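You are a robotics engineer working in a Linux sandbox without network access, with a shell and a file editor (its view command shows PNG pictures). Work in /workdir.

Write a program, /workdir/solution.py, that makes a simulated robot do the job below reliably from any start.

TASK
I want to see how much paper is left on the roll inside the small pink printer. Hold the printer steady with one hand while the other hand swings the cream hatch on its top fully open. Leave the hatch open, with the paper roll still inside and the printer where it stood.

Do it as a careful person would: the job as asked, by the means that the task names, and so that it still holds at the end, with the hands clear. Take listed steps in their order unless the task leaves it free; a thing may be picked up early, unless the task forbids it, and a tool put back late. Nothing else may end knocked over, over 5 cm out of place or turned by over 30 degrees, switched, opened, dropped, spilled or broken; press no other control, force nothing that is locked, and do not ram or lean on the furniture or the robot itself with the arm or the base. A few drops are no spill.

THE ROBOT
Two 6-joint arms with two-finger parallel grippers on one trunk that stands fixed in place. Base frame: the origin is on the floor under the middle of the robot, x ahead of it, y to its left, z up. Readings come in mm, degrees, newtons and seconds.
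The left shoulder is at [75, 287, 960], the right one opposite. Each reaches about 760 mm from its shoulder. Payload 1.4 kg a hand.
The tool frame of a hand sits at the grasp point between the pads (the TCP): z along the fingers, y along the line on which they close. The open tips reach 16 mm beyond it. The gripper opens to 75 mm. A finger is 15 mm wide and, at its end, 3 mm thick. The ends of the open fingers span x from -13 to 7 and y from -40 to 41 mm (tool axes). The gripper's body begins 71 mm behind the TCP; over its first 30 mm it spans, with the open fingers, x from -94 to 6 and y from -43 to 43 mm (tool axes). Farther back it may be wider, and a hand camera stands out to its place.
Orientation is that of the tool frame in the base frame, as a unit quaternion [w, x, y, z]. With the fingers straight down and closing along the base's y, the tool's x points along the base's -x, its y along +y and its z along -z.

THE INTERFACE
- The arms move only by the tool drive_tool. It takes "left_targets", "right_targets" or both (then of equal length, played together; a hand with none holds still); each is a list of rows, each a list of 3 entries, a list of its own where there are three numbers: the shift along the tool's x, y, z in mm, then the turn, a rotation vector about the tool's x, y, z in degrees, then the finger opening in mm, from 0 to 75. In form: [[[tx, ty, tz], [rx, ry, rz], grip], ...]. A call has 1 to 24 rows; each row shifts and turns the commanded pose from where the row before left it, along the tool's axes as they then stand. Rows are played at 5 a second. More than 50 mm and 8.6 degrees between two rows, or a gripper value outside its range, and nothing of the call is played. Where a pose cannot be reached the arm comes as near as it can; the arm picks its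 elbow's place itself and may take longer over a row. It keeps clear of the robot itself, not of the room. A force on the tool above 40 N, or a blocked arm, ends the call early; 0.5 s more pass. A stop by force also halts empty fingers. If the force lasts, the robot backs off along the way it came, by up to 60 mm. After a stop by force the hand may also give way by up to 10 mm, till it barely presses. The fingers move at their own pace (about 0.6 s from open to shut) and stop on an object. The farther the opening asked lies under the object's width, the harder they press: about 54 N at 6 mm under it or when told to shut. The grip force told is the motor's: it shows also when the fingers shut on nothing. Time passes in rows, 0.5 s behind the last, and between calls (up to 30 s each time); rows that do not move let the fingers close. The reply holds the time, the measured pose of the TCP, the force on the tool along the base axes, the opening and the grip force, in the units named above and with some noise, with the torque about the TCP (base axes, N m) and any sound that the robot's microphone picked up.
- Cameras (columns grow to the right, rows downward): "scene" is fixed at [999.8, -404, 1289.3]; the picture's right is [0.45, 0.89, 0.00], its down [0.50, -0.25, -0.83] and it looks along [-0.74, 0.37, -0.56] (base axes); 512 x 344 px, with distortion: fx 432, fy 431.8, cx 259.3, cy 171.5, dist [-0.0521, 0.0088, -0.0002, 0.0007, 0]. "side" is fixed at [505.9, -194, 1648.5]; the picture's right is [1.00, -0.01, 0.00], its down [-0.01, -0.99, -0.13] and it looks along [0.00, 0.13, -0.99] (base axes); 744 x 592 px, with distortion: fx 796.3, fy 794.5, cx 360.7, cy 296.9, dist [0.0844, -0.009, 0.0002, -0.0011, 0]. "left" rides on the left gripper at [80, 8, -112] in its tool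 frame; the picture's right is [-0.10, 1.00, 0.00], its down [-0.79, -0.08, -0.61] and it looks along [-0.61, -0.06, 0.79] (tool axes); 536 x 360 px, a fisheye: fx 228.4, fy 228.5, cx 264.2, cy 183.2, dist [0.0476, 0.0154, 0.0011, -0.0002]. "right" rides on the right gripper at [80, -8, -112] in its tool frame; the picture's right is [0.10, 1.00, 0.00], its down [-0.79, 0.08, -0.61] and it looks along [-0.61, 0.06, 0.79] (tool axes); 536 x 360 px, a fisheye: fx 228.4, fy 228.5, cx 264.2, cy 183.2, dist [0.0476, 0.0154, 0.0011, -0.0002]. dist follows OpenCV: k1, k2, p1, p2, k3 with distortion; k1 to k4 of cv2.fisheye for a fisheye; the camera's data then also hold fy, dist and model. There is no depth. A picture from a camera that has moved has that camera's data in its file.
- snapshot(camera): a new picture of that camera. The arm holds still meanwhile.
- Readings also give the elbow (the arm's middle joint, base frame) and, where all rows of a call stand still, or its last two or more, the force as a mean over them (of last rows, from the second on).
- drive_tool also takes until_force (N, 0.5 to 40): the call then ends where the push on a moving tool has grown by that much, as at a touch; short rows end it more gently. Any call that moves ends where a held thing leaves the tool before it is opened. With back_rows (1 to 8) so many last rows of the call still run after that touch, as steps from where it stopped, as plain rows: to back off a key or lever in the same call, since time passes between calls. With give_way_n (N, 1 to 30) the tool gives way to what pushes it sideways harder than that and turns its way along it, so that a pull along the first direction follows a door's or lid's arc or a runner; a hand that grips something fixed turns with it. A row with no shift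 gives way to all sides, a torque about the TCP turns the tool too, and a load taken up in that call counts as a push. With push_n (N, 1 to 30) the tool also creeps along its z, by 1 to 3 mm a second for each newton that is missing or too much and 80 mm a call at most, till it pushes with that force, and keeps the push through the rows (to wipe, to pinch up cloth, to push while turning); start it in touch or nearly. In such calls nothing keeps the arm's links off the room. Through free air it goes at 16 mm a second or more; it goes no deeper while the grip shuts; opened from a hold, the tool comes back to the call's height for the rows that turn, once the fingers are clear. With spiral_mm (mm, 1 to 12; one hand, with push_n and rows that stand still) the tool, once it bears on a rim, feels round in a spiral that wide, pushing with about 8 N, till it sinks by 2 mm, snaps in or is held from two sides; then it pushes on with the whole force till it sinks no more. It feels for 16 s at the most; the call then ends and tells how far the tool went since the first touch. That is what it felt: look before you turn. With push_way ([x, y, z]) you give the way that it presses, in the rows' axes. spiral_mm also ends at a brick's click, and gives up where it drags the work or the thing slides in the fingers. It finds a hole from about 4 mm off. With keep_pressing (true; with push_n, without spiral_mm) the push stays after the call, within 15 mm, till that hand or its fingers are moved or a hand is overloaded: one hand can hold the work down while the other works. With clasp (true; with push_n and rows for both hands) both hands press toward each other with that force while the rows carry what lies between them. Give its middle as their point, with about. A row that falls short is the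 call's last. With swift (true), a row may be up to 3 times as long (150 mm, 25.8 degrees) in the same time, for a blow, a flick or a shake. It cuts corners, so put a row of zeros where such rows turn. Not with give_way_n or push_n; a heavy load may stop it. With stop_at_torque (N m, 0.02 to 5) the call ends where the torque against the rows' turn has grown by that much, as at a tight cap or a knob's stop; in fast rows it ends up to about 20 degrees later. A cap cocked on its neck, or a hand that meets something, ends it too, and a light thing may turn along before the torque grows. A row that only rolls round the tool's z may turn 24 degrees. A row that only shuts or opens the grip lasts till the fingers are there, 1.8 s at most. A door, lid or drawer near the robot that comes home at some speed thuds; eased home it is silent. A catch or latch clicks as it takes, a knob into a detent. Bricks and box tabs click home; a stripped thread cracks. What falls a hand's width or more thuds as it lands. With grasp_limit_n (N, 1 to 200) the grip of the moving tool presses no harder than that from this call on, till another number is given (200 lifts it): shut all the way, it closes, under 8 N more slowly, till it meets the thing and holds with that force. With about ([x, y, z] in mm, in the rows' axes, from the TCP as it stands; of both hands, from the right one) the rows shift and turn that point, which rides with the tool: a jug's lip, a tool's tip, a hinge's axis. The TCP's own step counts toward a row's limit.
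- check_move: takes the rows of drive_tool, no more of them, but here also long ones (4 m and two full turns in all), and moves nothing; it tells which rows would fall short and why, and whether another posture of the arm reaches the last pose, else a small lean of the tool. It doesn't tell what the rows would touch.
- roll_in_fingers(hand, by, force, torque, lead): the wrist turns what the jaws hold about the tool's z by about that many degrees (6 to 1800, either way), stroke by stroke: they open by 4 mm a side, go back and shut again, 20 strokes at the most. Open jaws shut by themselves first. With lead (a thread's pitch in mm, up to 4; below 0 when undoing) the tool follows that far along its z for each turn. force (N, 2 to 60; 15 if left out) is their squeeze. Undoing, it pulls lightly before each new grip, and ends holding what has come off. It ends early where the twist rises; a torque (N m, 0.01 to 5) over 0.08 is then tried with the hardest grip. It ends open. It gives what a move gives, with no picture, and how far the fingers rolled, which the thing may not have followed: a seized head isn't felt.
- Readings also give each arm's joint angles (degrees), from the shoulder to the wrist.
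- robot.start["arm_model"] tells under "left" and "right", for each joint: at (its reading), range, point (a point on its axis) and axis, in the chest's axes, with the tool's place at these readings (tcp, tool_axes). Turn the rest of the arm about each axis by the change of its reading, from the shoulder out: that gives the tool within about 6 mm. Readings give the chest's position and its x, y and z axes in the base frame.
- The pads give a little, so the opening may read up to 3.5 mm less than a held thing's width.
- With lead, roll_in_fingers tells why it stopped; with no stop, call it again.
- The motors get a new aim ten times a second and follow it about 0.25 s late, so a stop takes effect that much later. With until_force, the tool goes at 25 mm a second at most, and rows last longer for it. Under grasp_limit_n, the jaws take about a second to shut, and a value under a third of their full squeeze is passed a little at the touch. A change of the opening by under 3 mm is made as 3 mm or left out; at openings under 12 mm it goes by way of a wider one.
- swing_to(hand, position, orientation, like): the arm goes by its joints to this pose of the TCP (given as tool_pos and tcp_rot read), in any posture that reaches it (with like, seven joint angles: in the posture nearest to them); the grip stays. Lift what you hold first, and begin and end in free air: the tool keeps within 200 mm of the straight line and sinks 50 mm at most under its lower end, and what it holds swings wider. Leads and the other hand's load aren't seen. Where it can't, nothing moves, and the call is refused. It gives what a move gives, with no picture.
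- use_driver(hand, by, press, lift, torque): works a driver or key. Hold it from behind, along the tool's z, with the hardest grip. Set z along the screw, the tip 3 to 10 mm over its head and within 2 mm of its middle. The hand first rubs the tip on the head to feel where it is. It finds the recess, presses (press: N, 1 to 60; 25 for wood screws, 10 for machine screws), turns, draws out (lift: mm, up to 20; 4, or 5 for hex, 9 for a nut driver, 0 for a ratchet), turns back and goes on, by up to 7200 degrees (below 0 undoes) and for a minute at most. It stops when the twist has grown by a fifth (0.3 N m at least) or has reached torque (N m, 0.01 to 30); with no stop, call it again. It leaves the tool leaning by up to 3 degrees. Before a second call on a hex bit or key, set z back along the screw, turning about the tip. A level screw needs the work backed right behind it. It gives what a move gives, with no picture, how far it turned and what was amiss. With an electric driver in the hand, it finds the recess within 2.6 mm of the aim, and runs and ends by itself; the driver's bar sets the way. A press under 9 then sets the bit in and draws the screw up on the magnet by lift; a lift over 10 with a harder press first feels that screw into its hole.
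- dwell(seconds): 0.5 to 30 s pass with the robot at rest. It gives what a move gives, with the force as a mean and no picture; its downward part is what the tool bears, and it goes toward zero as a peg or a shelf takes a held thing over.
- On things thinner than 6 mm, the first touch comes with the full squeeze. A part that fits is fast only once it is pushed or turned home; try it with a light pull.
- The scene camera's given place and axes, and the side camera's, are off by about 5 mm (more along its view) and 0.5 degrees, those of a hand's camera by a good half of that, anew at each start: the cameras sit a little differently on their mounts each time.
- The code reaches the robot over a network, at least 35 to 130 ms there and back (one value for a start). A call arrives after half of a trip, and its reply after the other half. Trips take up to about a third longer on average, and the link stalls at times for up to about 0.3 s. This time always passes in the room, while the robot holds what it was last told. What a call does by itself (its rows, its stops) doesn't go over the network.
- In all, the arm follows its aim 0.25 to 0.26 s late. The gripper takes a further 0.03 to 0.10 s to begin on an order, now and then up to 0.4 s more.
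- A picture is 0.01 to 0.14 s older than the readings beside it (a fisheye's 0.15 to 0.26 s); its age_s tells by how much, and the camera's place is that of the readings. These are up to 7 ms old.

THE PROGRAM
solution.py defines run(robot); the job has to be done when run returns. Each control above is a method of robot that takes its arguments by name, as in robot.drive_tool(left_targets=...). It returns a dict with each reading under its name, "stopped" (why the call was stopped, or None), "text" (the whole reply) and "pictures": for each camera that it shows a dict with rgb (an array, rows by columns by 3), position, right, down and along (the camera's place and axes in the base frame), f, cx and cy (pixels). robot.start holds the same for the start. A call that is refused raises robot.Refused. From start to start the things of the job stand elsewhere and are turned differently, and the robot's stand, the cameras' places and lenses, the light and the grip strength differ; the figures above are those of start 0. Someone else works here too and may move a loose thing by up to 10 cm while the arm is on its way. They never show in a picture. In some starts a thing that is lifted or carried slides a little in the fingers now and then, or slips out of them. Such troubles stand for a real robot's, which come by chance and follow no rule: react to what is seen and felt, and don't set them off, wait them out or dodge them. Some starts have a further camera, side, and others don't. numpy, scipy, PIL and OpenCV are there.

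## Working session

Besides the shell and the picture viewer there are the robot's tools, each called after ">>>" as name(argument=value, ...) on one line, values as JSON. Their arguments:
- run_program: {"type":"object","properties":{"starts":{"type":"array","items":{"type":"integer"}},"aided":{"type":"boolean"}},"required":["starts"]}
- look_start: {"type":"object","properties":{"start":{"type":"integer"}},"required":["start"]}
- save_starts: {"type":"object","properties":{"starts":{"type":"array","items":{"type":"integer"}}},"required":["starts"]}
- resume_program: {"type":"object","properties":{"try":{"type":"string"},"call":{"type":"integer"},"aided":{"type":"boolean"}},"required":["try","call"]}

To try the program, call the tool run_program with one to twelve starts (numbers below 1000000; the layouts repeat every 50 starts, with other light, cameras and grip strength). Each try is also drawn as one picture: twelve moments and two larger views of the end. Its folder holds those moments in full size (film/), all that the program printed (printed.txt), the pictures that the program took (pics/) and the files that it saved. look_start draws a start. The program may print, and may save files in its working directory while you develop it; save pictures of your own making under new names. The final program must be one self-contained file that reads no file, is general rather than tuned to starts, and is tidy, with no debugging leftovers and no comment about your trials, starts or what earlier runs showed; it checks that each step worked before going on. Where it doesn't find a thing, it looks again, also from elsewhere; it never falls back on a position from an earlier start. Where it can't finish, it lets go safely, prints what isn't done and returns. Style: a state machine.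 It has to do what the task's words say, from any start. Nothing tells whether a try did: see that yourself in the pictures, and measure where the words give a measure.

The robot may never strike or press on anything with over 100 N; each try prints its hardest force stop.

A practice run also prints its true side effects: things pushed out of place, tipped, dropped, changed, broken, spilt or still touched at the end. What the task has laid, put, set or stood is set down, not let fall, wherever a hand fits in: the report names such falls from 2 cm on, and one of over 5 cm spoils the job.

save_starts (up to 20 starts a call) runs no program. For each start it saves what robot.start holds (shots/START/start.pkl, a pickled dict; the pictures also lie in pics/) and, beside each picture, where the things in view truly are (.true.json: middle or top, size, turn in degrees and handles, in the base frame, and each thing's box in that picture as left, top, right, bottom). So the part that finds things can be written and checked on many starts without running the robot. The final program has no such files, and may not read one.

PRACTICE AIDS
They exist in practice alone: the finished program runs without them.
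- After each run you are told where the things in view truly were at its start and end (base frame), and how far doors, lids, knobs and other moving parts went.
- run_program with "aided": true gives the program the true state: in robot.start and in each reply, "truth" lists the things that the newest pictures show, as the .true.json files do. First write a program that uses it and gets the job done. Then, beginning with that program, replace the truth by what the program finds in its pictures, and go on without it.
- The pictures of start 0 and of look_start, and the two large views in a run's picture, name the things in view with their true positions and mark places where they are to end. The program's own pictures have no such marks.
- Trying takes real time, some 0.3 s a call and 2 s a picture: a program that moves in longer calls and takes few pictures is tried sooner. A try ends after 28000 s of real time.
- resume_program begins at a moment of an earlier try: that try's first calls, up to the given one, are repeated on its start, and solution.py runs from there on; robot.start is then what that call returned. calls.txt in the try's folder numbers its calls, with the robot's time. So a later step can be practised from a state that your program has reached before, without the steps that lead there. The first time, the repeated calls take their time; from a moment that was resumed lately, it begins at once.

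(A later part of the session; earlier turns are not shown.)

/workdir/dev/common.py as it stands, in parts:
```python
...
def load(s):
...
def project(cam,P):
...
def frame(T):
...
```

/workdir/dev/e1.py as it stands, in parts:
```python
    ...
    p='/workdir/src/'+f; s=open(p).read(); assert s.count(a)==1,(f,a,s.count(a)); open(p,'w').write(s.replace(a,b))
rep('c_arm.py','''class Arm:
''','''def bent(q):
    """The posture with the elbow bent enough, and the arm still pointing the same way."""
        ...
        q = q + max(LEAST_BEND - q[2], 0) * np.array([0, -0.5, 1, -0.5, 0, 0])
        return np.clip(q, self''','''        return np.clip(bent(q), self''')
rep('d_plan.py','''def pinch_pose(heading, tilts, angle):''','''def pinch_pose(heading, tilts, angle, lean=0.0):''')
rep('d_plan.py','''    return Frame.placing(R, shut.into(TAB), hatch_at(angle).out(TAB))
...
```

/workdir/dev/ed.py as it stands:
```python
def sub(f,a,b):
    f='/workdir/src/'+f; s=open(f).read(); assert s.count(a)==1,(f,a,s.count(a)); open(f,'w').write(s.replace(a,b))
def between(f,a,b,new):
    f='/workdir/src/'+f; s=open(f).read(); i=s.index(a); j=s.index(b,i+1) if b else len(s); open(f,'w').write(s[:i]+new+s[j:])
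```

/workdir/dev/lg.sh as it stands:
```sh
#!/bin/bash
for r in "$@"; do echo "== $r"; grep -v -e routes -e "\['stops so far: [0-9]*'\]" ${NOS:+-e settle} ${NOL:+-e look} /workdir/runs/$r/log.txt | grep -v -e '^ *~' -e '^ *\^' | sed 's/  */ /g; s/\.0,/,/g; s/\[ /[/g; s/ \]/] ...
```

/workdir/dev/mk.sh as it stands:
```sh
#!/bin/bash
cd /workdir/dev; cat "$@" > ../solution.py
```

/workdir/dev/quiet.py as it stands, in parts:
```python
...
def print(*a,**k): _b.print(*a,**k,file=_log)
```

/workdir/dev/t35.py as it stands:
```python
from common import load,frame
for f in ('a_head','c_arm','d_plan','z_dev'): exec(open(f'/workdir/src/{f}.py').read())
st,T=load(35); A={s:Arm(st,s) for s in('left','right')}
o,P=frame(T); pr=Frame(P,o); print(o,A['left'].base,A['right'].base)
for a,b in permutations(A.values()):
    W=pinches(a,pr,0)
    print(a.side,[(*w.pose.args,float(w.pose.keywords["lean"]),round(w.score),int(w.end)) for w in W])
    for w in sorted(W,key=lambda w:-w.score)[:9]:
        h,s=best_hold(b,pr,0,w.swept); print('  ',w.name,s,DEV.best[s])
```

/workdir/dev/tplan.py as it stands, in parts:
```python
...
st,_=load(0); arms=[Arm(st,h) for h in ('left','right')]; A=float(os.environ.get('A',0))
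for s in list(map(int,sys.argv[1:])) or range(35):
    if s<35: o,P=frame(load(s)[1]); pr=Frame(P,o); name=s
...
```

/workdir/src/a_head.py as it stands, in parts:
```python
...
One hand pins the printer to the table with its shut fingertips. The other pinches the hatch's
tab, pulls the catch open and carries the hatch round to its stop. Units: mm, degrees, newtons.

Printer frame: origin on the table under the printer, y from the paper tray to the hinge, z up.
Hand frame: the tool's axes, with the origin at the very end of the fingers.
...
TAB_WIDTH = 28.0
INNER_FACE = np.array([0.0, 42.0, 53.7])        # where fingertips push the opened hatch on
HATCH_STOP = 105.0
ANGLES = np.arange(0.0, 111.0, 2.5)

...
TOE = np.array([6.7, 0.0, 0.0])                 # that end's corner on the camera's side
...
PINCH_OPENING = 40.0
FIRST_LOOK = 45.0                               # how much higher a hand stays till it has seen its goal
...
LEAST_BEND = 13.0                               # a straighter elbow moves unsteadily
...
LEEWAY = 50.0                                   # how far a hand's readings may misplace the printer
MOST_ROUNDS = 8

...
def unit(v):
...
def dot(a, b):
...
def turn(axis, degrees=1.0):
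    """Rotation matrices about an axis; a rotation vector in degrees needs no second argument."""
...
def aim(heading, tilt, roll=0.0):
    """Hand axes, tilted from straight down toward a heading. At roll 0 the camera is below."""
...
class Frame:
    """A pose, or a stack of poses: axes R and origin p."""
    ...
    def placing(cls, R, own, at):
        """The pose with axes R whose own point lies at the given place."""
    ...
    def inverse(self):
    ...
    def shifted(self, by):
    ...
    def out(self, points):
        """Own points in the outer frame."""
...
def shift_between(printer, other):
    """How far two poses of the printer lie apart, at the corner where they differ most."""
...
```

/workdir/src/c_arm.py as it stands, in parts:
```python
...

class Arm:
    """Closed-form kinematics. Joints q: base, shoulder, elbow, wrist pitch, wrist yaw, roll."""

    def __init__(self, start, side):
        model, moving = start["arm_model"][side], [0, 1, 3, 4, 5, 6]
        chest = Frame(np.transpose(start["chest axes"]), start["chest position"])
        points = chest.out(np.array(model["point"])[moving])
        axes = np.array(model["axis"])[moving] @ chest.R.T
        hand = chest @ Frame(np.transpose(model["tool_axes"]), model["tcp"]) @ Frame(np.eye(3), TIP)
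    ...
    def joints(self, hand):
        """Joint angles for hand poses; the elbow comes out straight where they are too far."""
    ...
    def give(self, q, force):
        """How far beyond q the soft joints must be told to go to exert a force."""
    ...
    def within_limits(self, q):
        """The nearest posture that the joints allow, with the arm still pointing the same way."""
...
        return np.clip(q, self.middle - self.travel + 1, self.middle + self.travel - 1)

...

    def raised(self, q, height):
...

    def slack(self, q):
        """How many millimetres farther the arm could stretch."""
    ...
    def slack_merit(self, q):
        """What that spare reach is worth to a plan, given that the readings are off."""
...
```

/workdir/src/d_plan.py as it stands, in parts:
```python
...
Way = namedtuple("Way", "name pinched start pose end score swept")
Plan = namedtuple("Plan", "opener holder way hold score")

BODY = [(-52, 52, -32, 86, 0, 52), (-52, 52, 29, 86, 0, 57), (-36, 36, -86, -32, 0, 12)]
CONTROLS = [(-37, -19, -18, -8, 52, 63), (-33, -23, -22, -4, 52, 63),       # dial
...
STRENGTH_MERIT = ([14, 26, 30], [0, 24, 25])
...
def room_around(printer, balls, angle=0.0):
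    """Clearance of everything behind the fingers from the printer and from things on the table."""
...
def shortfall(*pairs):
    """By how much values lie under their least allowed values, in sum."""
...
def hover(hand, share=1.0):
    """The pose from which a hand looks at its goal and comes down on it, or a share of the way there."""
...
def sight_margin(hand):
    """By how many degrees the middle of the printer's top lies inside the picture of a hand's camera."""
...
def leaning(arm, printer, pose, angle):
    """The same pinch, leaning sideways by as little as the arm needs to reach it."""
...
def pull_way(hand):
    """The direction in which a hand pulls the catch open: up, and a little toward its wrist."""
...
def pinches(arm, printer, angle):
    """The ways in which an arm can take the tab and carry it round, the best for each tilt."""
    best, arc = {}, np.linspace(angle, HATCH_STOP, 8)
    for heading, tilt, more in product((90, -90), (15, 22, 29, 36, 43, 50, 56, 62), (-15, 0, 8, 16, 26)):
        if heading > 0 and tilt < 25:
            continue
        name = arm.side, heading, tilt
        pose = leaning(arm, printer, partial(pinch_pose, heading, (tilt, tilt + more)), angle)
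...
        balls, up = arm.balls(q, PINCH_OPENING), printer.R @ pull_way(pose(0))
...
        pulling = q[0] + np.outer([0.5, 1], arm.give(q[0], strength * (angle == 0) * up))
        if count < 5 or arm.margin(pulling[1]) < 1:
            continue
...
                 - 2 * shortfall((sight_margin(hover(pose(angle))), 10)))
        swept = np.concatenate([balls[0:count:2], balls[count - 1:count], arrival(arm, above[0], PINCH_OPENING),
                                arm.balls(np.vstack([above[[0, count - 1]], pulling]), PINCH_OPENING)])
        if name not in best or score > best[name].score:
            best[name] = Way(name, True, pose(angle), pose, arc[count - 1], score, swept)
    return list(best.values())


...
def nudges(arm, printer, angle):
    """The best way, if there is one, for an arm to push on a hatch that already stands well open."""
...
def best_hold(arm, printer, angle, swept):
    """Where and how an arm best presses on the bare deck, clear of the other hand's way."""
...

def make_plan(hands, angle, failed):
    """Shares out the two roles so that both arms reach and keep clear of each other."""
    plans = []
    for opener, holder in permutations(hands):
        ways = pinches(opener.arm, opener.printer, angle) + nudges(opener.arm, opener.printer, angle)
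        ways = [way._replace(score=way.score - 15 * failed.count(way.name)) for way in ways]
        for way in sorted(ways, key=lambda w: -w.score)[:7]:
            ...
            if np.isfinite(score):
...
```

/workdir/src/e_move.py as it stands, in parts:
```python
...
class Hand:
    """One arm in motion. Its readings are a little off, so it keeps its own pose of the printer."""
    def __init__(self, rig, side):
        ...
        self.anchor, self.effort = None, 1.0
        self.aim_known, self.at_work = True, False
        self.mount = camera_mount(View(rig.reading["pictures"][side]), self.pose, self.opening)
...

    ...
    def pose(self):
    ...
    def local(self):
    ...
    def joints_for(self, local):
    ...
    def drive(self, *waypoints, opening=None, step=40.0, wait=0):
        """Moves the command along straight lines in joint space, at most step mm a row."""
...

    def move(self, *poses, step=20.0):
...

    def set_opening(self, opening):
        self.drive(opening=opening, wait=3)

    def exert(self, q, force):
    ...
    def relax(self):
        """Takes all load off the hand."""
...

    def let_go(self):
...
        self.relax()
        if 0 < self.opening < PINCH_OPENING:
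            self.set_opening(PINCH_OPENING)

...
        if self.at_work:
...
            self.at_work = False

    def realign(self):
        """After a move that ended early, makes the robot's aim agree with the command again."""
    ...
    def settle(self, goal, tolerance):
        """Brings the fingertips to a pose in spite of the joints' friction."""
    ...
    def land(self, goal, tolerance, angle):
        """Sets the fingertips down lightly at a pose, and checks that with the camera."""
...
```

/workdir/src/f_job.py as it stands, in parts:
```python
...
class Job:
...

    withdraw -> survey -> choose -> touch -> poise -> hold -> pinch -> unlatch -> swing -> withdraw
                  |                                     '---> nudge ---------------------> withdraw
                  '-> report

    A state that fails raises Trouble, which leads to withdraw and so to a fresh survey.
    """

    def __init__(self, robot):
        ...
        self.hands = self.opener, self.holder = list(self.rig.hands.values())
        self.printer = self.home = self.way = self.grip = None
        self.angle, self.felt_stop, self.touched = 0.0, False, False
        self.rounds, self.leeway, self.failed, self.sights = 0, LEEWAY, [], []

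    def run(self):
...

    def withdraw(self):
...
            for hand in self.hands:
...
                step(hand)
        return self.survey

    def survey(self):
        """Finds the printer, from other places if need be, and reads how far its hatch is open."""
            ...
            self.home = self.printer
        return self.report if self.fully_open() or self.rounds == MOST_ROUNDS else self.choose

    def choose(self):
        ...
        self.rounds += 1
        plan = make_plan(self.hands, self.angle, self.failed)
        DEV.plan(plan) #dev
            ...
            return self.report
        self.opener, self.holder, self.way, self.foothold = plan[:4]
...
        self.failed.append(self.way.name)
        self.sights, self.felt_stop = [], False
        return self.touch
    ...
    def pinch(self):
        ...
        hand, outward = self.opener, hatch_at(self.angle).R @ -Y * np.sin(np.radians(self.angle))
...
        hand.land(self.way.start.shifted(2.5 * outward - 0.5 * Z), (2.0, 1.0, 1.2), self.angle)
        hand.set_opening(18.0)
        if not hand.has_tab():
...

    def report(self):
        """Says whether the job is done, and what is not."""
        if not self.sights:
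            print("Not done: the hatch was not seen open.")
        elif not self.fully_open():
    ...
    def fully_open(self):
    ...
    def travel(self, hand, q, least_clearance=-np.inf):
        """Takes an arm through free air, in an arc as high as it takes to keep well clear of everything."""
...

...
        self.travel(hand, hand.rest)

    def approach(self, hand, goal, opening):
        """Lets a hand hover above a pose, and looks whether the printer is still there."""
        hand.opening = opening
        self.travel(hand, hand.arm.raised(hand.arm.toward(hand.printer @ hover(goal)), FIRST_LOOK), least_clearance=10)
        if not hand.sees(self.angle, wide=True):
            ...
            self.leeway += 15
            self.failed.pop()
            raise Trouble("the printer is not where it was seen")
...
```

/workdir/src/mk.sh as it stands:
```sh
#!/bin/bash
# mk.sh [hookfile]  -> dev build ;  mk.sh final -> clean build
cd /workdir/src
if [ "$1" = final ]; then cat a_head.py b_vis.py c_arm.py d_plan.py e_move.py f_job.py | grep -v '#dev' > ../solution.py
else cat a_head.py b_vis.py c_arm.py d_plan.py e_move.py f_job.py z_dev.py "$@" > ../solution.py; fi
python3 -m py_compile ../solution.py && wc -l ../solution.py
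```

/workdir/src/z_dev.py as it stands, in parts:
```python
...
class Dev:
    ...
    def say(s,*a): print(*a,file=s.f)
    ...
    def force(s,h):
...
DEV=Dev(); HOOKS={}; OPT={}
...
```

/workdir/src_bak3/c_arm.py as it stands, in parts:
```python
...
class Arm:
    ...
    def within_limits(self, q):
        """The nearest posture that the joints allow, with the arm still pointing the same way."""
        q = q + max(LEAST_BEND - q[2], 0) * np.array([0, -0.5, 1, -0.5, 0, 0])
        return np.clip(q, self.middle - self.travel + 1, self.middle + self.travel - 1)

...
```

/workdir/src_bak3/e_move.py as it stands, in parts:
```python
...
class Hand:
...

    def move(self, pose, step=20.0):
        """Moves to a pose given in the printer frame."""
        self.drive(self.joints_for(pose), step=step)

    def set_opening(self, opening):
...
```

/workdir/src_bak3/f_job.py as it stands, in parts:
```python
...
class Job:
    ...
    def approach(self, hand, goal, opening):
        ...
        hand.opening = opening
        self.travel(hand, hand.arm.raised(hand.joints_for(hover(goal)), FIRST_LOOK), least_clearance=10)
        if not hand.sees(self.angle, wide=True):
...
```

```bash
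cd /workdir/dev; cat > e2.py <<'E'
from ed import *
between('c_arm.py','def bent(q):','class Arm:','')
sub('c_arm.py','''        return np.clip(bent(q), self''','''        """The nearest posture that the joints allow, with the arm still pointing the same way."""
        q = q + np.maximum(LEAST_BEND + 2 - q[..., 2:3], 0) * [0, -0.5, 1, -0.5, 0, 0]
        return np.clip(q, self''')
sub('c_arm.py','''    def raised(self, q, height):
        return self.within_limits(self.joints(self.hand(q).shifted(height * Z)))
''','''    def toward(self, hand):
        return self.within_limits(self.joints(hand))

    def raised(self, q, height):
        return self.toward(self.hand(q).shifted(height * Z))
''')
between('d_plan.py','        q, above = arm.joints(printer @ pose(arc))','        swept = np.concatenate([balls[0:count:2]','''        lean, high = abs(pose.keywords["lean"]), printer @ hover(pose(arc))
        q, above = arm.joints(printer @ pose(arc)), arm.toward(high)
        balls, up = arm.balls(q, PINCH_OPENING), printer.R @ pull_way(pose(0))
        strength, miss = arm.strength(q[0], up), np.linalg.norm(arm.hand(above).p - high.p, axis=1)
        count = np.cumprod((arm.margin(q) > 3) & (miss < 20) & (room_around(printer, balls) > 4)).sum()
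        pulling = q[0] + np.outer([0.5, 1], arm.give(q[0], strength * (angle == 0) * up))
        if count < 5 or arm.margin(pulling[1]) < 1:
            continue
        margin = min(arm.margin(q[:count]).min(), arm.margin(above[:count]).min(), 12)
        score = (arm.slack_merit(q[0]) + 0.2 * min(arm.slack(q[:count]).min(), 22) + 0.6 * margin - 0.5 * miss[0]
                 + np.interp(strength, *STRENGTH_MERIT) - 4 * (count < len(arc)) - 0.2 * (HATCH_STOP - arc[count - 1])
                 - 0.012 * (tilt - (35 + 5 * lean if heading > 0 else 28)) ** 2 - 0.04 * abs(more) - lean * (2 + lean)
                 - 2 * shortfall((sight_margin(hover(pose(angle))), 10)))
''')
sub('e_move.py','''        """Moves to a pose given in the printer frame."""
        self.drive(self.joints_for(pose), step=step)
''','''        """Moves through poses given in the printer frame, or as near to them as the arm can."""
        self.drive(*(self.arm.toward(self.printer @ pose) for pose in poses), step=step)
''')
sub('e_move.py','def move(self, pose, step','def move(self, *poses, step')
between('e_move.py','    def let_go(self):','    def realign(self):','''    def let_go(self):
        """If the hand is at the printer, unloads it and frees the tab."""
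        self.relax()
        if 0 < self.opening < PINCH_OPENING:
            self.set_opening(PINCH_OPENING)

    def lift_off(self):
        if self.at_work:
            self.move(self.local.shifted(15 * Z), hover(self.local), step=15.0)
            self.at_work = False

''')
between('f_job.py','    def withdraw(self):','    def survey(self):','''    def withdraw(self):
        """Lets go and takes both hands out of the way. If one of them gets stuck, the other goes first next time."""
        for step in (Hand.let_go, self.leave, Hand.realign):
            for hand in self.hands:
                self.hands = self.hands[::-1]
                step(hand)
        return self.survey

''')
sub('f_job.py','''    def approach(self, hand, goal, opening):''','''    def leave(self, hand):
        hand.lift_off()
        self.travel(hand, hand.rest)

    def approach(self, hand, goal, opening):''')
sub('f_job.py','hand.arm.raised(hand.joints_for(hover(goal)), FIRST_LOOK)','hand.arm.raised(hand.arm.toward(hand.printer @ hover(goal)), FIRST_LOOK)')
sub('f_job.py','''        self.failed.append(self.way.name)
''','''        self.hands = [self.opener, self.holder]
        self.failed.append(self.way.name)
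''')
sub('f_job.py','''        hand.land(self.way.start.shifted(2.5''','''        pose = leaning(hand.arm, hand.printer, self.way.pose, self.angle)
        DEV.say('   lean', pose.keywords) #dev
        self.way = self.way._replace(pose=pose, start=pose(self.angle))
        hand.land(self.way.start.shifted(2.5''')
E
PYTHONPATH=. python3 e2.py; python3 t35.py
sed -i 's/range(35)/range(47)/; s/if s<35/if s<47/; s/\*w.pose.args,/*w.pose.args,*[v for v in w.pose.keywords.values() if v],/' tplan.py; sed 's#/workdir/src/#/workdir/src_bak3/#' tplan.py > tplan_old.py
export OMP_NUM_THREADS=1; python3 tplan.py > /tmp/new.txt & python3 tplan_old.py > /tmp/old.txt; wait; diff /tmp/old.txt /tmp/new.txt
```

```text
[ 592. -196.  750.] [ 60.2 299.9 960. ] [  60.  -300.1  960. ]
left []
right [(90, (29, 55), 4.0, -8, 105), (90, (36, 62), 3.5, 3, 105), (90, (43, 59), 3.0, 10, 105), (90, (50, 50), 3.0, 12, 105), (90, (56, 56), 3.0, 11, 105), (90, (62, 62), 3.5, 7, 105)]
   ('right', 90, 50) 91.57333100976443 [-39.   8. -41.  68.  80.] cap 12  H 15  clear 8  room 28  slack 64  margin 43  apart 10  lens 92
   ('right', 90, 56) 90.47462482204587 [-39.   6. -41.  69.  83.] cap 12  H 15  clear 8  room 25  slack 65  margin 40  apart 8  lens 91
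   ('right', 90, 43) 92.89366213871065 [-39.   6. -41.  67.  82.] cap 12  H 15  clear 8  room 30  slack 61  margin 41  apart 11  lens 97
   ('right', 90, 62) 88.53814777046308 [-39.   8. -40.  68.  81.] cap 12  H 15  clear 8  room 28  slack 64  margin 42  apart 7  lens 92
   ('right', 90, 36) 93.50310575564365 [-38.   9. -36.  69.  81.] cap 13  H 15  clear 8  room 26  slack 59  margin 41  apart 12  lens 90
   ('right', 90, 29) 93.90108567196715 [-38.   7. -39.  65.  82.] cap 12  H 15  clear 8  room 31  slack 57  margin 41  apart 13  lens 99
36c36
< 35 None
---
> tr85 cr163 35 r 90 (50, 50) 30 105 sl 7 S 30 hv 52 [-39 4 -45 68 83] cap 12 H 14 c 8 r 27 s 67 m 38 a 10 lens 94
```

```bash
cd /workdir/dev; cat > e3.py <<'E'
from ed import *
between('f_job.py','    def withdraw(self):','    def survey(self):','''    def withdraw(self):
        """Lets go and takes both hands out of the way, the opening hand first unless it gets stuck."""
        for hand in self.hands:
            hand.let_go()
        try:
            for hand in self.hands:
                hand.lift_off()
                self.travel(hand, hand.rest)
        except Trouble:
            self.hands.reverse()
            raise
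        for hand in self.hands:
            hand.realign()
        return self.survey

''')
between('f_job.py','    def leave(self, hand):','    def approach(self','')
sub('f_job.py','''        if not self.sights:
            print("Not done: the hatch was not seen open.")''','''        if any(hand.at_work for hand in self.hands):
            print("Not done: a hand could not be taken off the printer.")
        elif not self.sights:
            print("Not done: the hatch was not seen open.")''')
sub('e_move.py','"""If the hand is at the printer, unloads it and frees the tab."""','"""Unloads the hand and frees the tab."""')
E
PYTHONPATH=. python3 e3.py; cd ../src; ./mk.sh x3.py
```

```text
1379 ../solution.py
```

>>> run_program(starts=[37,35,85,135], aided=true)

```text
start 37: the program ran to its end; ended at 84 s after 82 calls; force stops 0; side effects: none; picture: runs/028_start37/film.png
truly, at the start (base frame, mm): thermal printer middle [538.0, 88.0, 778.0], turned 84.0 degrees; thermal printer lid middle [481.0, 94.0, 805.0], turned to -0.0 degrees (shut 0.0, open 105.0); thermal printer power switch middle [557.0, 105.0, 805.0], slid to 0.0 (shut 0.0, open 10.0); print key middle [553.0, 86.0, 802.0], slid to -0.0 (shut 0.0, open 2.0); thermal printer design dial middle [548.0, 59.0, 807.0], turned to -0.0 degrees (shut -45.0, open 45.0); striped planet sticker middle [671.0, 379.0, 766.0], turned -90.0 degrees; coral sunburst sticker middle [669.0, 405.0, 766.0], turned -90.0 degrees; slim teal star sticker middle [690.0, 392.0, 766.0], turned -90.0 degrees; purple-ink brush pen middle [728.0, 192.0, 761.0], turned -1.0 degrees
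truly, at the end (base frame, mm): thermal printer middle [538.0, 88.0, 778.0], turned 84.0 degrees; thermal printer lid middle [443.0, 98.0, 831.0], turned to 105.0 degrees (shut 0.0, open 105.0); paper roll middle [484.0, 94.0, 779.0], turned 84.0 degrees; thermal printer power switch middle [557.0, 105.0, 805.0], slid to 0.0 (shut 0.0, open 10.0); print key middle [553.0, 87.0, 802.0], slid to -0.0 (shut 0.0, open 2.0); thermal printer design dial middle [548.0, 59.0, 807.0], turned to 0.0 degrees (shut -45.0, open 45.0)
truly, parts that move: thermal printer lid turns from 0 (shut) to 105 (open) degrees: -0 at the start, -0 to 105 on the way, 105 at the end; thermal printer power switch slides from 0 (shut) to 10 (open) mm: 0 at the start, 0 to 0 on the way, 0 at the end; print key slides from 0 (shut) to 2 (open) mm: -0 at the start, -0 to -0 on the way, -0 at the end; thermal printer design dial turns from -45 (shut) to 45 (open) degrees: -0 at the start, -0 to -0 on the way, 0 at the end; october page turns from 0 (shut) to 178 (open) degrees: -0 at the start, -0 to -0 on the way, -0 at the end; blank page turns from 0 (shut) to 178 (open) degrees: -0 at the start, -0 to -0 on the way, -0 at the end
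Done: the hatch is fully open, the roll is inside and the printer is where it stood.

start 35: the program ran to its end; ended at 450 s after 365 calls; force stops 0; side effects: none; picture: runs/028_start35/film.png
truly, at the start (base frame, mm): thermal printer middle [592.0, -196.0, 778.0], turned 2.0 degrees; thermal printer lid middle [590.0, -139.0, 805.0], turned to -0.0 degrees (shut 0.0, open 105.0); thermal printer design dial middle [565.0, -210.0, 807.0], turned to -0.0 degrees (shut -45.0, open 45.0); print key middle [593.0, -211.0, 802.0], slid to -0.0 (shut 0.0, open 2.0); thermal printer power switch middle [612.0, -212.0, 805.0], slid to 0.0 (shut 0.0, open 10.0)
truly, at the end (base frame, mm): thermal printer middle [594.0, -194.0, 778.0], turned 2.0 degrees; thermal printer lid middle [593.0, -137.0, 807.0], turned to 4.6 degrees (shut 0.0, open 105.0); thermal printer design dial middle [567.0, -208.0, 807.0], turned to 0.0 degrees (shut -45.0, open 45.0); print key middle [595.0, -209.0, 802.0], slid to -0.0 (shut 0.0, open 2.0); thermal printer power switch middle [614.0, -211.0, 805.0], slid to 0.0 (shut 0.0, open 10.0)
truly, parts that move: thermal printer lid turns from 0 (shut) to 105 (open) degrees: -0 at the start, -0 to 22.7 on the way, 4.6 at the end; thermal printer design dial turns from -45 (shut) to 45 (open) degrees: -0 at the start, -0 to -0 on the way, 0 at the end; print key slides from 0 (shut) to 2 (open) mm: -0 at the start, -0 to -0 on the way, -0 at the end; thermal printer power switch slides from 0 (shut) to 10 (open) mm: 0 at the start, 0 to 0 on the way, 0 at the end; october page turns from 0 (shut) to 178 (open) degrees: -0 at the start, -0 to -0 on the way, -0 at the end
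Step pinch failed: the fingers missed the tab.
Step pinch failed: the right arm does not reach.
Step pinch failed: the right camera does not show the printer.
Step pinch failed: the right camera does not show the printer.
Step pinch failed: the fingers missed the tab.
Step unlatch failed: a move of the right arm ended early: stopped in row 2 (right hand): the held thing left the tool; the commanded pose is now the measured one.
Step pinch failed: the fingers missed the tab.
Step pinch failed: the fingers missed the tab.
Not done: the hatch stands at 0 of 105 degrees.

start 85: the program ran to its end; ended at 410 s after 337 calls; force stops 0; side effects: none; picture: runs/028_start85/film.png
truly, at the start (base frame, mm): thermal printer middle [592.0, -196.0, 778.0], turned 2.0 degrees; thermal printer lid middle [590.0, -139.0, 805.0], turned to -0.0 degrees (shut 0.0, open 105.0); thermal printer design dial middle [565.0, -210.0, 807.0], turned to -0.0 degrees (shut -45.0, open 45.0); print key middle [593.0, -211.0, 802.0], slid to -0.0 (shut 0.0, open 2.0); thermal printer power switch middle [612.0, -212.0, 805.0], slid to 0.0 (shut 0.0, open 10.0)
truly, at the end (base frame, mm): thermal printer middle [592.0, -195.0, 778.0], turned 2.0 degrees; thermal printer lid middle [590.0, -139.0, 805.0], turned to -0.0 degrees (shut 0.0, open 105.0); thermal printer design dial middle [564.0, -209.0, 807.0], turned to 0.0 degrees (shut -45.0, open 45.0); print key middle [592.0, -210.0, 802.0], slid to -0.0 (shut 0.0, open 2.0); thermal printer power switch middle [611.0, -212.0, 805.0], slid to 0.0 (shut 0.0, open 10.0)
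truly, parts that move: thermal printer lid turns from 0 (shut) to 105 (open) degrees: -0 at the start, -0 to -0 on the way, -0 at the end; thermal printer design dial turns from -45 (shut) to 45 (open) degrees: -0 at the start, -0 to -0 on the way, 0 at the end; print key slides from 0 (shut) to 2 (open) mm: -0 at the start, -0 to -0 on the way, -0 at the end; thermal printer power switch slides from 0 (shut) to 10 (open) mm: 0 at the start, 0 to 0 on the way, 0 at the end
Step pinch failed: the right arm does not reach.
Step pinch failed: the right camera does not show the printer.
Step pinch failed: the right arm does not reach.
Step pinch failed: the right camera does not show the printer.
Step pinch failed: the fingers missed the tab.
Step pinch failed: the right camera does not show the printer.
Step pinch failed: the right camera does not show the printer.
Step pinch failed: the fingers missed the tab.
Not done: the hatch stands at 0 of 105 degrees.

start 135: the program ran to its end; ended at 452 s after 365 calls; force stops 0; side effects: none; picture: runs/028_start135/film.png
truly, at the start (base frame, mm): thermal printer middle [592.0, -196.0, 778.0], turned 2.0 degrees; thermal printer lid middle [590.0, -139.0, 805.0], turned to -0.0 degrees (shut 0.0, open 105.0); thermal printer design dial middle [565.0, -210.0, 807.0], turned to -0.0 degrees (shut -45.0, open 45.0); print key middle [593.0, -211.0, 802.0], slid to -0.0 (shut 0.0, open 2.0); thermal printer power switch middle [612.0, -212.0, 805.0], slid to 0.0 (shut 0.0, open 10.0)
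truly, at the end (base frame, mm): thermal printer middle [593.0, -196.0, 778.0], turned 2.0 degrees; thermal printer lid middle [591.0, -139.0, 805.0], turned to -0.0 degrees (shut 0.0, open 105.0); thermal printer design dial middle [565.0, -210.0, 807.0], turned to 0.0 degrees (shut -45.0, open 45.0); print key middle [594.0, -210.0, 802.0], slid to -0.0 (shut 0.0, open 2.0); thermal printer power switch middle [613.0, -212.0, 805.0], slid to 0.0 (shut 0.0, open 10.0)
truly, parts that move: thermal printer lid turns from 0 (shut) to 105 (open) degrees: -0 at the start, -0 to 0.1 on the way, -0 at the end; thermal printer design dial turns from -45 (shut) to 45 (open) degrees: -0 at the start, -0 to -0 on the way, 0 at the end; print key slides from 0 (shut) to 2 (open) mm: -0 at the start, -0 to -0 on the way, -0 at the end; thermal printer power switch slides from 0 (shut) to 10 (open) mm: 0 at the start, 0 to 0 on the way, 0 at the end; october page turns from 0 (shut) to 178 (open) degrees: -0 at the start, -0 to -0 on the way, -0 at the end
Step pinch failed: the right arm does not reach.
Step pinch failed: the right camera does not show the printer.
Step pinch failed: the right camera does not show the printer.
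Step pinch failed: the fingers missed the tab.
Step unlatch failed: a move of the right arm ended early: stopped in row 2 (right hand): the held thing left the tool; the commanded pose is now the measured one.
Step pinch failed: the fingers missed the tab.
Step pinch failed: the fingers missed the tab.
Step pinch failed: the fingers missed the tab.
Not done: the hatch stands at 0 of 105 degrees.
```

```bash
cd /workdir; for s in 35 85 135; do grep -E "plan|lean|TROUBLE|pull" runs/028_start$s/log.txt | sed 's/  */ /g; s/np.float64//; s/clear.*//' | cut -c1-130; echo; done; dev/lg.sh 028_start35 | sed -n '/STATE poise/,/TROUBLE/p' | head -32
```

```text
 plan right 90 (50, 58) 1.5 105.0 [-38. 10. -33. 68. 83.] cap 13 H 16 
 lean {'lean': (5.5)}
TROUBLE the fingers missed the tab
 plan right 90 (43, 59) 1.5 105.0 [-38. 8. -34. 69. 84.] cap 13 H 16 
 lean {'lean': (4.5)}
TROUBLE the right arm does not reach
 plan right 90 (56, 56) 2.5 105.0 [-38. 8. -35. 68. 85.] cap 12 H 16 
 lean {'lean': (6.5)}
TROUBLE the right camera does not show the printer
 plan right 90 (62, 62) 3.0 105.0 [-39. 10. -35. 68. 83.] cap 12 H 16 
 lean {'lean': (6.5)}
TROUBLE the right camera does not show the printer
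 plan right 90 (36, 62) 3.0 105.0 [-37. 9. -34. 70. 84.] cap 13 H 16 
 lean {'lean': (6.5)}
TROUBLE the fingers missed the tab
 plan right 90 (50, 50) 2.5 105.0 [-38. 9. -35. 68. 83.] cap 13 H 16 
 lean {'lean': (6.0)}
TROUBLE a move of the right arm ended early: stopped in row 2 (right hand): the held thing left the tool; the commanded pose is no
 plan right 90 (56, 56) 3.0 105.0 [-34. 14. -24. 68. 79.] cap 14 H 17 
 lean {'lean': (6.5)}
TROUBLE the fingers missed the tab
 plan right 90 (43, 69) 3.0 105.0 [-36. 11. -32. 67. 79.] cap 13 H 16 
 lean {'lean': (7.0)}
TROUBLE the fingers missed the tab

 plan right 90 (50, 50) 4.0 105.0 [-39. 4. -44. 70. 83.] cap 12 H 14 
 lean {'lean': (4.5)}
TROUBLE the right arm does not reach
 plan right 90 (56, 56) 5.0 105.0 [-39. 4. -44. 69. 82.] cap 12 H 14 
 lean {'lean': (5.5)}
TROUBLE the right camera does not show the printer
 plan right 90 (43, 51) 5.0 105.0 [-39. 4. -46. 68. 82.] cap 12 H 14 
 lean {'lean': (5.5)}
TROUBLE the right arm does not reach
 plan right 90 (62, 62) 6.5 105.0 [-39. 4. -45. 68. 82.] cap 12 H 14 
 lean {'lean': (7.0)}
TROUBLE the right camera does not show the printer
 plan right 90 (36, 62) 6.5 105.0 [-39. 4. -45. 68. 81.] cap 12 H 14 
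 lean {'lean': (7.0)}
TROUBLE the fingers missed the tab
 plan right 90 (50, 58) 6.0 105.0 [-39. 5. -45. 66. 81.] cap 12 H 15 
 lean {'lean': (7.0)}
TROUBLE the right camera does not show the printer
 plan right 90 (56, 56) 6.0 105.0 [-39. 4. -45. 69. 82.] cap 12 H 14 
 lean {'lean': (6.5)}
TROUBLE the right camera does not show the printer
 plan right 90 (43, 59) 6.0 105.0 [-39. 4. -46. 69. 81.] cap 12 H 14 
 lean {'lean': (6.5)}
TROUBLE the fingers missed the tab

 plan right 90 (50, 58) 4.0 105.0 [-39. 6. -41. 66. 82.] cap 12 H 15 
 lean {'lean': (5.0)}
TROUBLE the right arm does not reach
 plan right 90 (56, 56) 4.5 105.0 [-39. 7. -39. 67. 83.] cap 12 H 15 
 lean {'lean': (5.5)}
TROUBLE the right camera does not show the printer
 plan right 90 (62, 62) 5.0 105.0 [-39. 8. -38. 68. 84.] cap 12 H 15 
 lean {'lean': (5.5)}
TROUBLE the right camera does not show the printer
 plan right 90 (43, 59) 5.0 105.0 [-39. 5. -44. 63. 81.] cap 12 H 15 
 lean {'lean': (5.5)}
TROUBLE the fingers missed the tab
 plan right 90 (50, 58) 4.5 105.0 [-38. 8. -37. 69. 83.] cap 12 H 15 
 lean {'lean': (6.0)}
TROUBLE a move of the right arm ended early: stopped in row 2 (right hand): the held thing left the tool; the commanded pose is no
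 plan right 90 (56, 56) 4.5 105.0 [-39. 6. -40. 66. 84.] cap 12 H 15 
 lean {'lean': (6.0)}
TROUBLE the fingers missed the tab
 plan right 90 (36, 62) 5.5 105.0 [-39. 6. -42. 66. 83.] cap 12 H 15 
 lean {'lean': (7.0)}
TROUBLE the fingers missed the tab
 plan right 90 (62, 62) 5.0 105.0 [-39. 7. -40. 66. 83.] cap 12 H 15 
 lean {'lean': (5.5)}
TROUBLE the fingers missed the tab

STATE poise
 #30 look r 0.89 d [4.5 -0. -12.5] 3 toe [-25.9 0.6 179.]
STATE hold
 #31 look l 0.88 d [-0. 0.3 0.2] 0 toe [-36.9 11.6 54.]
 #33 look l 0.88 d [-0. 0.2 0.1] 1 toe [-37. 11.6 53.6]
STATE pinch
 lean {'lean': np.float64(5.5)}
 #35 look r 0.79 d [5.3 -2.8 6.6] 1 toe [-18.7 1.6 117.8]
 #37 look r 0.65 d [2.3 1.6 -0.4] 0 toe [-7.5 8.9 90.8]
 #39 look r 0.58 d [0.2 -0. -0.3] 0 toe [-2.4 17.1 77.1]
 settle [-1.2 -0. -3.7] [0.2 0.9 0.1] [0.2 -0.4 1.4 -1.3 -0.4 0.5]
 settle [9. -0.7 9.2] [0.1 -3.2 -0.4] [0.3 2.6 -3. 3.5 -0.5 0.]
 settle [-6.2 0.1 -4.7] [-0.2 2.2 -0.1] [0.3 1.1 -0.8 0.9 -0.3 -0.2]
 settle [-0.2 -0.1 1.8] [-0.1 -0.2 -0.1] [0.2 2.2 -2.6 1.9 -0.2 -0.4]
 #44 look r 0.54 d [5.4 -0.6 7.1] 2 toe [-5.7 24.6 53.4]
 settle [-4. 0.4 -4.1] [-0.3 1.5 0.2] [0.1 0.4 0.4 -0.9 0. -0.2]
 settle [-0.8 -0.1 -0.2] [-0.3 -0.3 0.] [0.1 1.6 -1.8 0.5 0.3 -0.2]
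 #47 look r 0.52 d [-1.7 -0.9 -2.1] 1 toe [0.8 24.8 54.5]
TROUBLE the fingers missed the tab
STATE poise
 #74 look r 0.91 d [-3.8 -3.3 -15.7] 4 toe [-27.2 4.2 188.]
STATE hold
 #75 look l 0.87 d [-0.1 -0.1 -0.1] 0 toe [-33.9 10.1 53.9]
 #77 look l 0.85 d [-0.1 0.1 -0.] 1 toe [-34. 10.2 53.6]
STATE pinch
 lean {'lean': np.float64(4.5)}
 #79 look r 0.82 d [11.6 -1.4 7.5] 1 toe [-26.7 4.7 120.4]
 #81 look r 0.75 d [1.9 2.6 0.4] 0 toe [-13.1 9.1 95.2]
 #83 look r 0.68 d [2.4 -1. 3.3] 0 toe [-9.8 18. 73.2]
TROUBLE the right arm does not reach
STATE poise
 #108 look r 0.84 d [7.5 0.6 -10.4] 3 toe [-23.2 -2.7 176.1]
```

```bash
cd /workdir/dev; awk '{for(i=1;i<=NF;i++) if($i=="sl"&&$(i+1)<30) print}' /tmp/old.txt | cut -d' ' -f3-; awk '{for(i=1;i<=NF;i++) if($i=="cap"&&$(i+1)<16) print}' /tmp/old.txt | cut -d' ' -f3-
cat > tray.py <<'E'
from common import *
import pickle
tiles=[]
for s in (35,42,46,27):
    st,T=load(s); o,R=frame(T)
    for c in ('scene','right'):
        cam=st['pictures'][c]; u=project(cam,o+R@[0,-55,8]); im=np.asarray(cam['rgb'])
        k=np.linalg.norm(project(cam,o+R@[40,-55,8])-u); k=max(k,np.linalg.norm(project(cam,o+R@[0,-15,8])-u))
        z=110/(1.5*k); M=np.array([[z,0,150-z*u[0]],[0,z,125-z*u[1]]]); tiles.append(cv2.warpAffine(im,M,(300,250),flags=cv2.INTER_CUBIC))
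cv2.imwrite('/tmp/tray.png',np.vstack([np.hstack(tiles[:4]),np.hstack(tiles[4:])])[...,::-1])
print(T['thermal printer'])
E
python3 tray.py
```

```text
0 r 90 (43, 51) 105 sl 23 S 30 hv 51 [-36 8 47 69 -82] cap 14 H 21 c 8 r 25 s 59 m 40 a 10 lens 92
1 l 90 (62, 78) 90 sl 20 S 21 hv 39 [ 35 9 -200 67 -98] cap 15 H 27 c 8 r 18 s 188 m 42 a 6 lens 115
4 l -90 (56, 56) 105 sl 22 S 24 hv 48 [ 1 6 49 46 67] cap 24 H 27 c 6 r 23 s 66 m 45 a 13 lens 124
9 r 90 (56, 72) 90 sl 20 S 21 hv 49 [-39 11 8 64 94] cap 13 H 20 c 8 r 26 s 265 m 28 a 8 lens 117
14 r 90 (36, 44) 105 sl 29 S 30 hv 61 [-39 9 5 65 95] cap 14 H 25 c 8 r 24 s 257 m 32 a 11 lens 115
15 r 90 (50, 76) 90 sl 27 S 20 hv 40 [-36 7 30 57 -83] cap 14 H 19 c 8 r 36 s 191 m 41 a 7 lens 116
17 l 90 (36, 44) 105 sl 23 S 30 hv 52 [ 35 10 -210 66 -99] cap 16 H 27 c 8 r 17 s 75 m 35 a 8 lens 119
18 l 90 (43, 59) 105 sl 28 S 25 hv 39 [ 30 -0 160 58 84] cap 15 H 18 c 8 r 32 s 79 m 47 a 7 lens 116
24 l 90 (36, 36) 105 sl 24 S 30 hv 48 [ 27 2 157 64 84] cap 20 H 30 c 8 r 28 s 134 m 36 a 7 lens 103
26 l 90 (43, 69) 105 sl 23 S 25 hv 53 [ 27 0 161 69 85] cap 20 H 30 c 7 r 26 s 160 m 35 a 7 lens 95
33 l -90 (43, 43) 105 sl 28 S 24 hv 67 [-39 9 3 62 94] cap 13 H 23 c 8 r 31 s 192 m 42 a 11 lens 120
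38 r 90 (50, 76) 90 sl 23 S 20 hv 45 [-37 6 26 59 -84] cap 13 H 19 c 8 r 37 s 140 m 45 a 8 lens 114
41 l 90 (29, 29) 105 sl 26 S 30 hv 55 [ 26 3 146 69 81] cap 20 H 28 c 8 r 23 s 61 m 30 a 7 lens 90
0 r 90 (43, 51) 105 sl 23 S 30 hv 51 [-36 8 47 69 -82] cap 14 H 21 c 8 r 25 s 59 m 40 a 10 lens 92
1 l 90 (62, 78) 90 sl 20 S 21 hv 39 [ 35 9 -200 67 -98] cap 15 H 27 c 8 r 18 s 188 m 42 a 6 lens 115
9 r 90 (56, 72) 90 sl 20 S 21 hv 49 [-39 11 8 64 94] cap 13 H 20 c 8 r 26 s 265 m 28 a 8 lens 117
10 l 90 (36, 36) 105 sl 51 S 30 hv 45 [ 29 0 152 62 82] cap 15 H 18 c 8 r 30 s 262 m 19 a 8 lens 106
11 r 90 (36, 44) 105 sl 49 S 30 hv 43 [-37 11 -36 55 79] cap 13 H 19 c 8 r 33 s 220 m 15 a 10 lens 117
14 r 90 (36, 44) 105 sl 29 S 30 hv 61 [-39 9 5 65 95] cap 14 H 25 c 8 r 24 s 257 m 32 a 11 lens 115
15 r 90 (50, 76) 90 sl 27 S 20 hv 40 [-36 7 30 57 -83] cap 14 H 19 c 8 r 36 s 191 m 41 a 7 lens 116
16 l -90 (29, 29) 105 sl 62 S 30 hv 47 [-38 9 -39 63 78] cap 13 H 19 c 8 r 31 s 59 m 42 a 14 lens 99
18 l 90 (43, 59) 105 sl 28 S 25 hv 39 [ 30 -0 160 58 84] cap 15 H 18 c 8 r 32 s 79 m 47 a 7 lens 116
19 r 90 (36, 36) 105 sl 83 S 30 hv 45 [-36 6 34 59 -82] cap 13 H 18 c 8 r 34 s 209 m 33 a 10 lens 112
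20 l -90 (29, 29) 105 sl 79 S 30 hv 69 [-39 9 4 66 93] cap 14 H 29 c 8 r 25 s 114 m 35 a 11 lens 112
27 r 90 (29, 29) 105 sl 82 S 30 hv 62 [-39 8 4 65 95] cap 14 H 26 c 8 r 24 s 88 m 38 a 11 lens 115
28 l -90 (36, 36) 105 sl 138 S 30 hv 69 [-38 8 3 65 95] cap 14 H 27 c 8 r 24 s 192 m 42 a 11 lens 115
30 r -90 (43, 43) 105 sl 39 S 30 hv 54 [ 31 0 157 56 84] cap 14 H 15 c 8 r 33 s 67 m 32 a 11 lens 121
33 l -90 (43, 43) 105 sl 28 S 24 hv 67 [-39 9 3 62 94] cap 13 H 23 c 8 r 31 s 192 m 42 a 11 lens 120
36 l 90 (29, 29) 105 sl 36 S 30 hv 40 [ 30 2 151 57 83] cap 15 H 17 c 8 r 31 s 168 m 17 a 8 lens 117
38 r 90 (50, 76) 90 sl 23 S 20 hv 45 [-37 6 26 59 -84] cap 13 H 19 c 8 r 37 s 140 m 45 a 8 lens 114
40 r 90 (43, 59) 105 sl 36 S 26 hv 43 [-37 6 28 58 -82] cap 14 H 20 c 8 r 36 s 156 m 47 a 9 lens 115
42 r 90 (29, 29) 105 sl 53 S 30 hv 41 [-36 6 32 55 -78] cap 14 H 19 c 8 r 36 s 224 m 14 a 10 lens 115
44 r 90 (36, 36) 105 sl 33 S 30 hv 45 [-38 10 -34 55 80] cap 13 H 18 c 8 r 34 s 184 m 16 a 11 lens 117
{'name': 'thermal printer', 'centre': [462.0, -181.0, 778.0], 'size': [104.0, 172.0, 57.0], 'yaw': -17.0, 'tilt': 0, 'foot_top_z': [750.0, 807.0], 'box': [133, 163, 216, 215]}
```

View /tmp/tray.png

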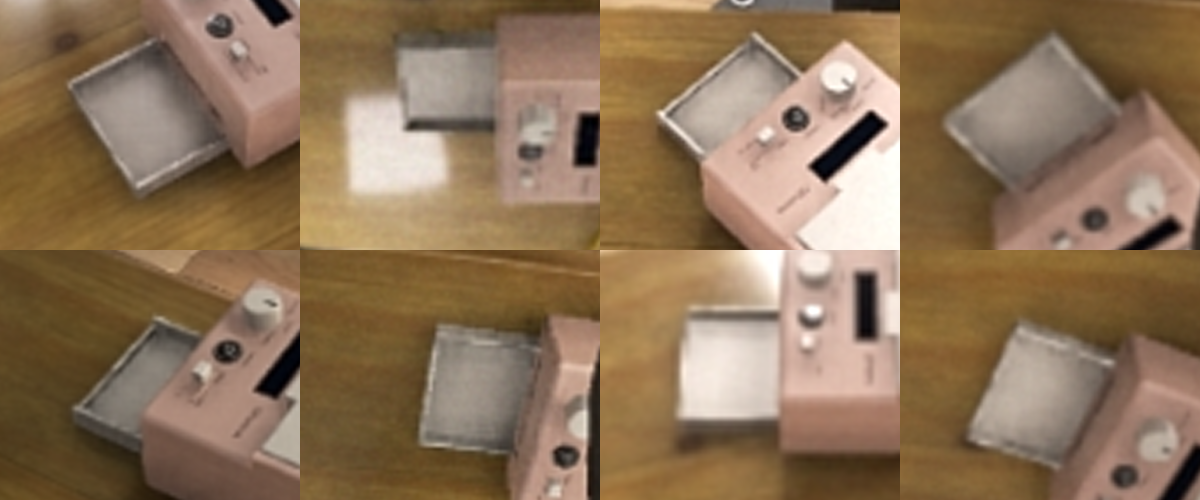

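```bash
cd /workdir; cp src_bak3/d_plan.py src_bak3/a_head.py src_bak3/z_dev.py src/; cd dev; cat > e4.py <<'E'
from ed import *
sub('a_head.py','''tab, pulls the catch open and carries the hatch round to its stop. Units: mm, degrees, newtons.

''','''tab, pulls the catch open and carries the hatch round to its stop. Where the arms cannot do that as
the printer stands, it is turned a little first and turned back at the end.

Units: mm, degrees, newtons.
''')
sub('a_head.py','''HATCH_STOP = 105.0
''','''TRAY_RIM = np.array([0.0, -84.8, 5.0])
PIVOT = np.array([0.0, 60.0, 0.0])              # stays in place when the tray is moved sideways
HATCH_STOP = 105.0
''')
sub('a_head.py','MOST_ROUNDS = 8','MOST_ROUNDS = 10')
sub('c_arm.py','''        q = q + np.maximum(LEAST_BEND + 2 - q[..., 2:3], 0) * [0, -0.5, 1, -0.5, 0, 0]
''','''        q = q + max(LEAST_BEND - q[2], 0) * np.array([0, -0.5, 1, -0.5, 0, 0])
''')
sub('d_plan.py','if count < 5 or arm.margin(pulling[1]) < 1:','if count < 5 or arm.margin(pulling[1]) < 1 or arm.slack(q[0]) < 12 + arm.reserve:')
between('d_plan.py','def make_plan(',None,'''def make_plan(hands, printer, angle, failed=()):
    """Shares out the two roles so that both arms reach and keep clear of each other."""
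    plans = []
    for opener, holder in permutations(hands):
        ways = pinches(opener.arm, printer, angle) + nudges(opener.arm, printer, angle)
        ways = [way._replace(score=way.score - 15 * failed.count(way.name)) for way in ways]
        for way in sorted(ways, key=lambda w: -w.score)[:7]:
            hold, score = best_hold(holder.arm, printer, angle, way.swept)
            if np.isfinite(score):
                wrists = [(printer @ pose).out(h.arm.wrist) for h, pose in ((opener, way.start), (holder, hold))]
                crossed = max(dot(wrists[0] - wrists[1], unit(holder.arm.base - opener.arm.base)), 0)
                plans.append(Plan(opener, holder, way, hold, score + way.score - 0.12 * crossed))
                DEV.best[plans[-1].score] = DEV.best[score] #dev
    return max(plans, key=lambda plan: plan.score, default=None)


def tray_grip(hands, printer, target):
    """The best grip, if there is one, by which to lead the paper tray to where it is in a target pose."""
    grips = []
    for hand, heading, tilt in product(hands, (0, 180), (15, 22, 29, 36)):
        pose = Frame.placing(aim(heading, tilt), TOE, TRAY_RIM)
        q = np.array([hand.arm.joints(a @ b) for a, b in product((printer, target), (pose, hover(pose)))])
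        margin = min(hand.arm.margin(q).min(), 12)
        if margin > 4:
            grips.append(Grip(hand, pose, target, hand.arm.slack_merit(q).min() + 0.6 * margin - 0.3 * tilt))
    return max(grips, key=lambda grip: grip.score, default=None)


def helpful_turn(hands, printer, home, angle):
    """The grip, if there is one, for the small turn of the printer that suits the arms best."""
    grips = []
    for degrees in (-25, -15, 15, 25):
        target = home @ Frame.placing(turn(Z, degrees), PIVOT, PIVOT)
        grip = shift_between(printer, target) > 10 and tray_grip(hands, printer, target)
        plan = grip and make_plan(hands, target, angle)
        if plan:
            DEV.say('   turn', degrees, round(plan.score), round(grip.score)); DEV.plan(plan) #dev
            grips.append(grip._replace(score=grip.score + plan.score - 0.6 * abs(degrees)))
    return max(grips, key=lambda grip: grip.score, default=None)


''')
sub('d_plan.py','''Plan = namedtuple("Plan", "opener holder way hold score")
''','''Plan = namedtuple("Plan", "opener holder way hold score")
Grip = namedtuple("Grip", "hand pose target score")
''')
between('f_job.py','        pose = leaning(','        hand.land(self.way.start.shifted(2.5','')
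between('f_job.py','    withdraw -> survey','    A state that fails','''    withdraw -> survey -> choose -> touch -> poise -> hold -> pinch -> unlatch -> swing -> withdraw
                  |         |                           '---> nudge ---------------------> withdraw
                  |         '-----> swivel ----------------------------------------------> withdraw
                  '-----> restore -> swivel, or report

''')
sub('f_job.py','''        self.printer = self.home = self.way = self.grip = None
        self.angle, self.felt_stop, self.touched = 0.0, False, False
        self.rounds, self.leeway, self.failed, self.sights = 0, LEEWAY, [], []
''','''        self.printer = self.home = self.way = self.foothold = self.grip = self.tray = None
        self.angle, self.felt_stop, self.touched = 0.0, False, False
        self.rounds, self.swivels, self.leeway, self.failed, self.sights = 0, 0, LEEWAY, [], []
''')
sub('f_job.py','return self.report if self.fully_open() or','return self.restore if self.fully_open() or')
between('f_job.py','        plan = make_plan(self.hands','        self.opener, self.holder, self.way','''        plan = make_plan(self.hands, self.printer, self.angle, self.failed)
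        if OPT.get('force') and not self.swivels: self.failed = [0, 0, 0] #dev
        DEV.plan(plan) #dev
        if plan is None or (self.angle == 0 and len(self.failed) == 3):
            self.tray = helpful_turn(self.hands, self.printer, self.home, self.angle)
            if self.tray:
                return self.swivel
        if plan is None:
            print("The arms do not both reach the printer.")
            self.rounds = MOST_ROUNDS
            return self.restore
''')
sub('f_job.py','''    def report(self):
''','''    def swivel(self):
        """Turns the printer on the table by the rim of its paper tray."""
        hand, pose, target, _ = self.tray
        DEV.say('   tray', hand.side, np.degrees(np.arccos(-pose.R[2, 2])), hand.arm.slack(hand.joints_for(pose))) #dev
        self.swivels, self.sights, self.failed = self.swivels + 1, [], []
        self.approach(hand, pose, PINCH_OPENING)
        self.touched = True
        hand.land(pose, (3.0, 2.0, 2.0), self.angle)
        hand.grasp(0.0)
        DEV.say('   width', hand.width) #dev
        hand.settle(self.printer.inverse() @ target @ hand.local, (2.0, 2.0, 3.0))
        DEV.say('   width', hand.width, DEV.force(hand)) #dev
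        self.printer = target
        return self.withdraw

    def restore(self):
        """Has the printer turned back, if it was turned."""
        self.tray = tray_grip(self.hands, self.printer, self.home)
        misplaced = np.linalg.norm(self.printer.out(TRAY_RIM) - self.home.out(TRAY_RIM)) > 6
        return self.swivel if misplaced and self.tray and 0 < self.swivels < MOST_ROUNDS else self.report

    def report(self):
''')
sub('f_job.py','hand.set_opening(18.0)','hand.grasp(TAB_WIDTH - 10)')
sub('f_job.py','self.failed.pop()','self.failed = self.failed[:-1]')
sub('e_move.py','''    def set_opening(self, opening):
        self.drive(opening=opening, wait=3)
''','''    def grasp(self, opening):
        self.grasping = True
        self.drive(opening=opening, wait=3)
''')
sub('e_move.py','''        if 0 < self.opening < PINCH_OPENING:
            self.set_opening(PINCH_OPENING)
''','''        if self.grasping:
            self.drive(opening=PINCH_OPENING, wait=3)
            self.grasping = False
''')
sub('e_move.py','"""Unloads the hand and frees the tab."""','"""Unloads the hand and frees what it grasps."""')
sub('e_move.py','self.aim_known, self.at_work = True, False','self.aim_known, self.at_work, self.grasping = True, False, False')
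E
PYTHONPATH=. python3 e4.py; cd ../src; echo "OPT.update(force=True)" > x6.py; ./mk.sh x3.py
```

```text
1424 ../solution.py
```

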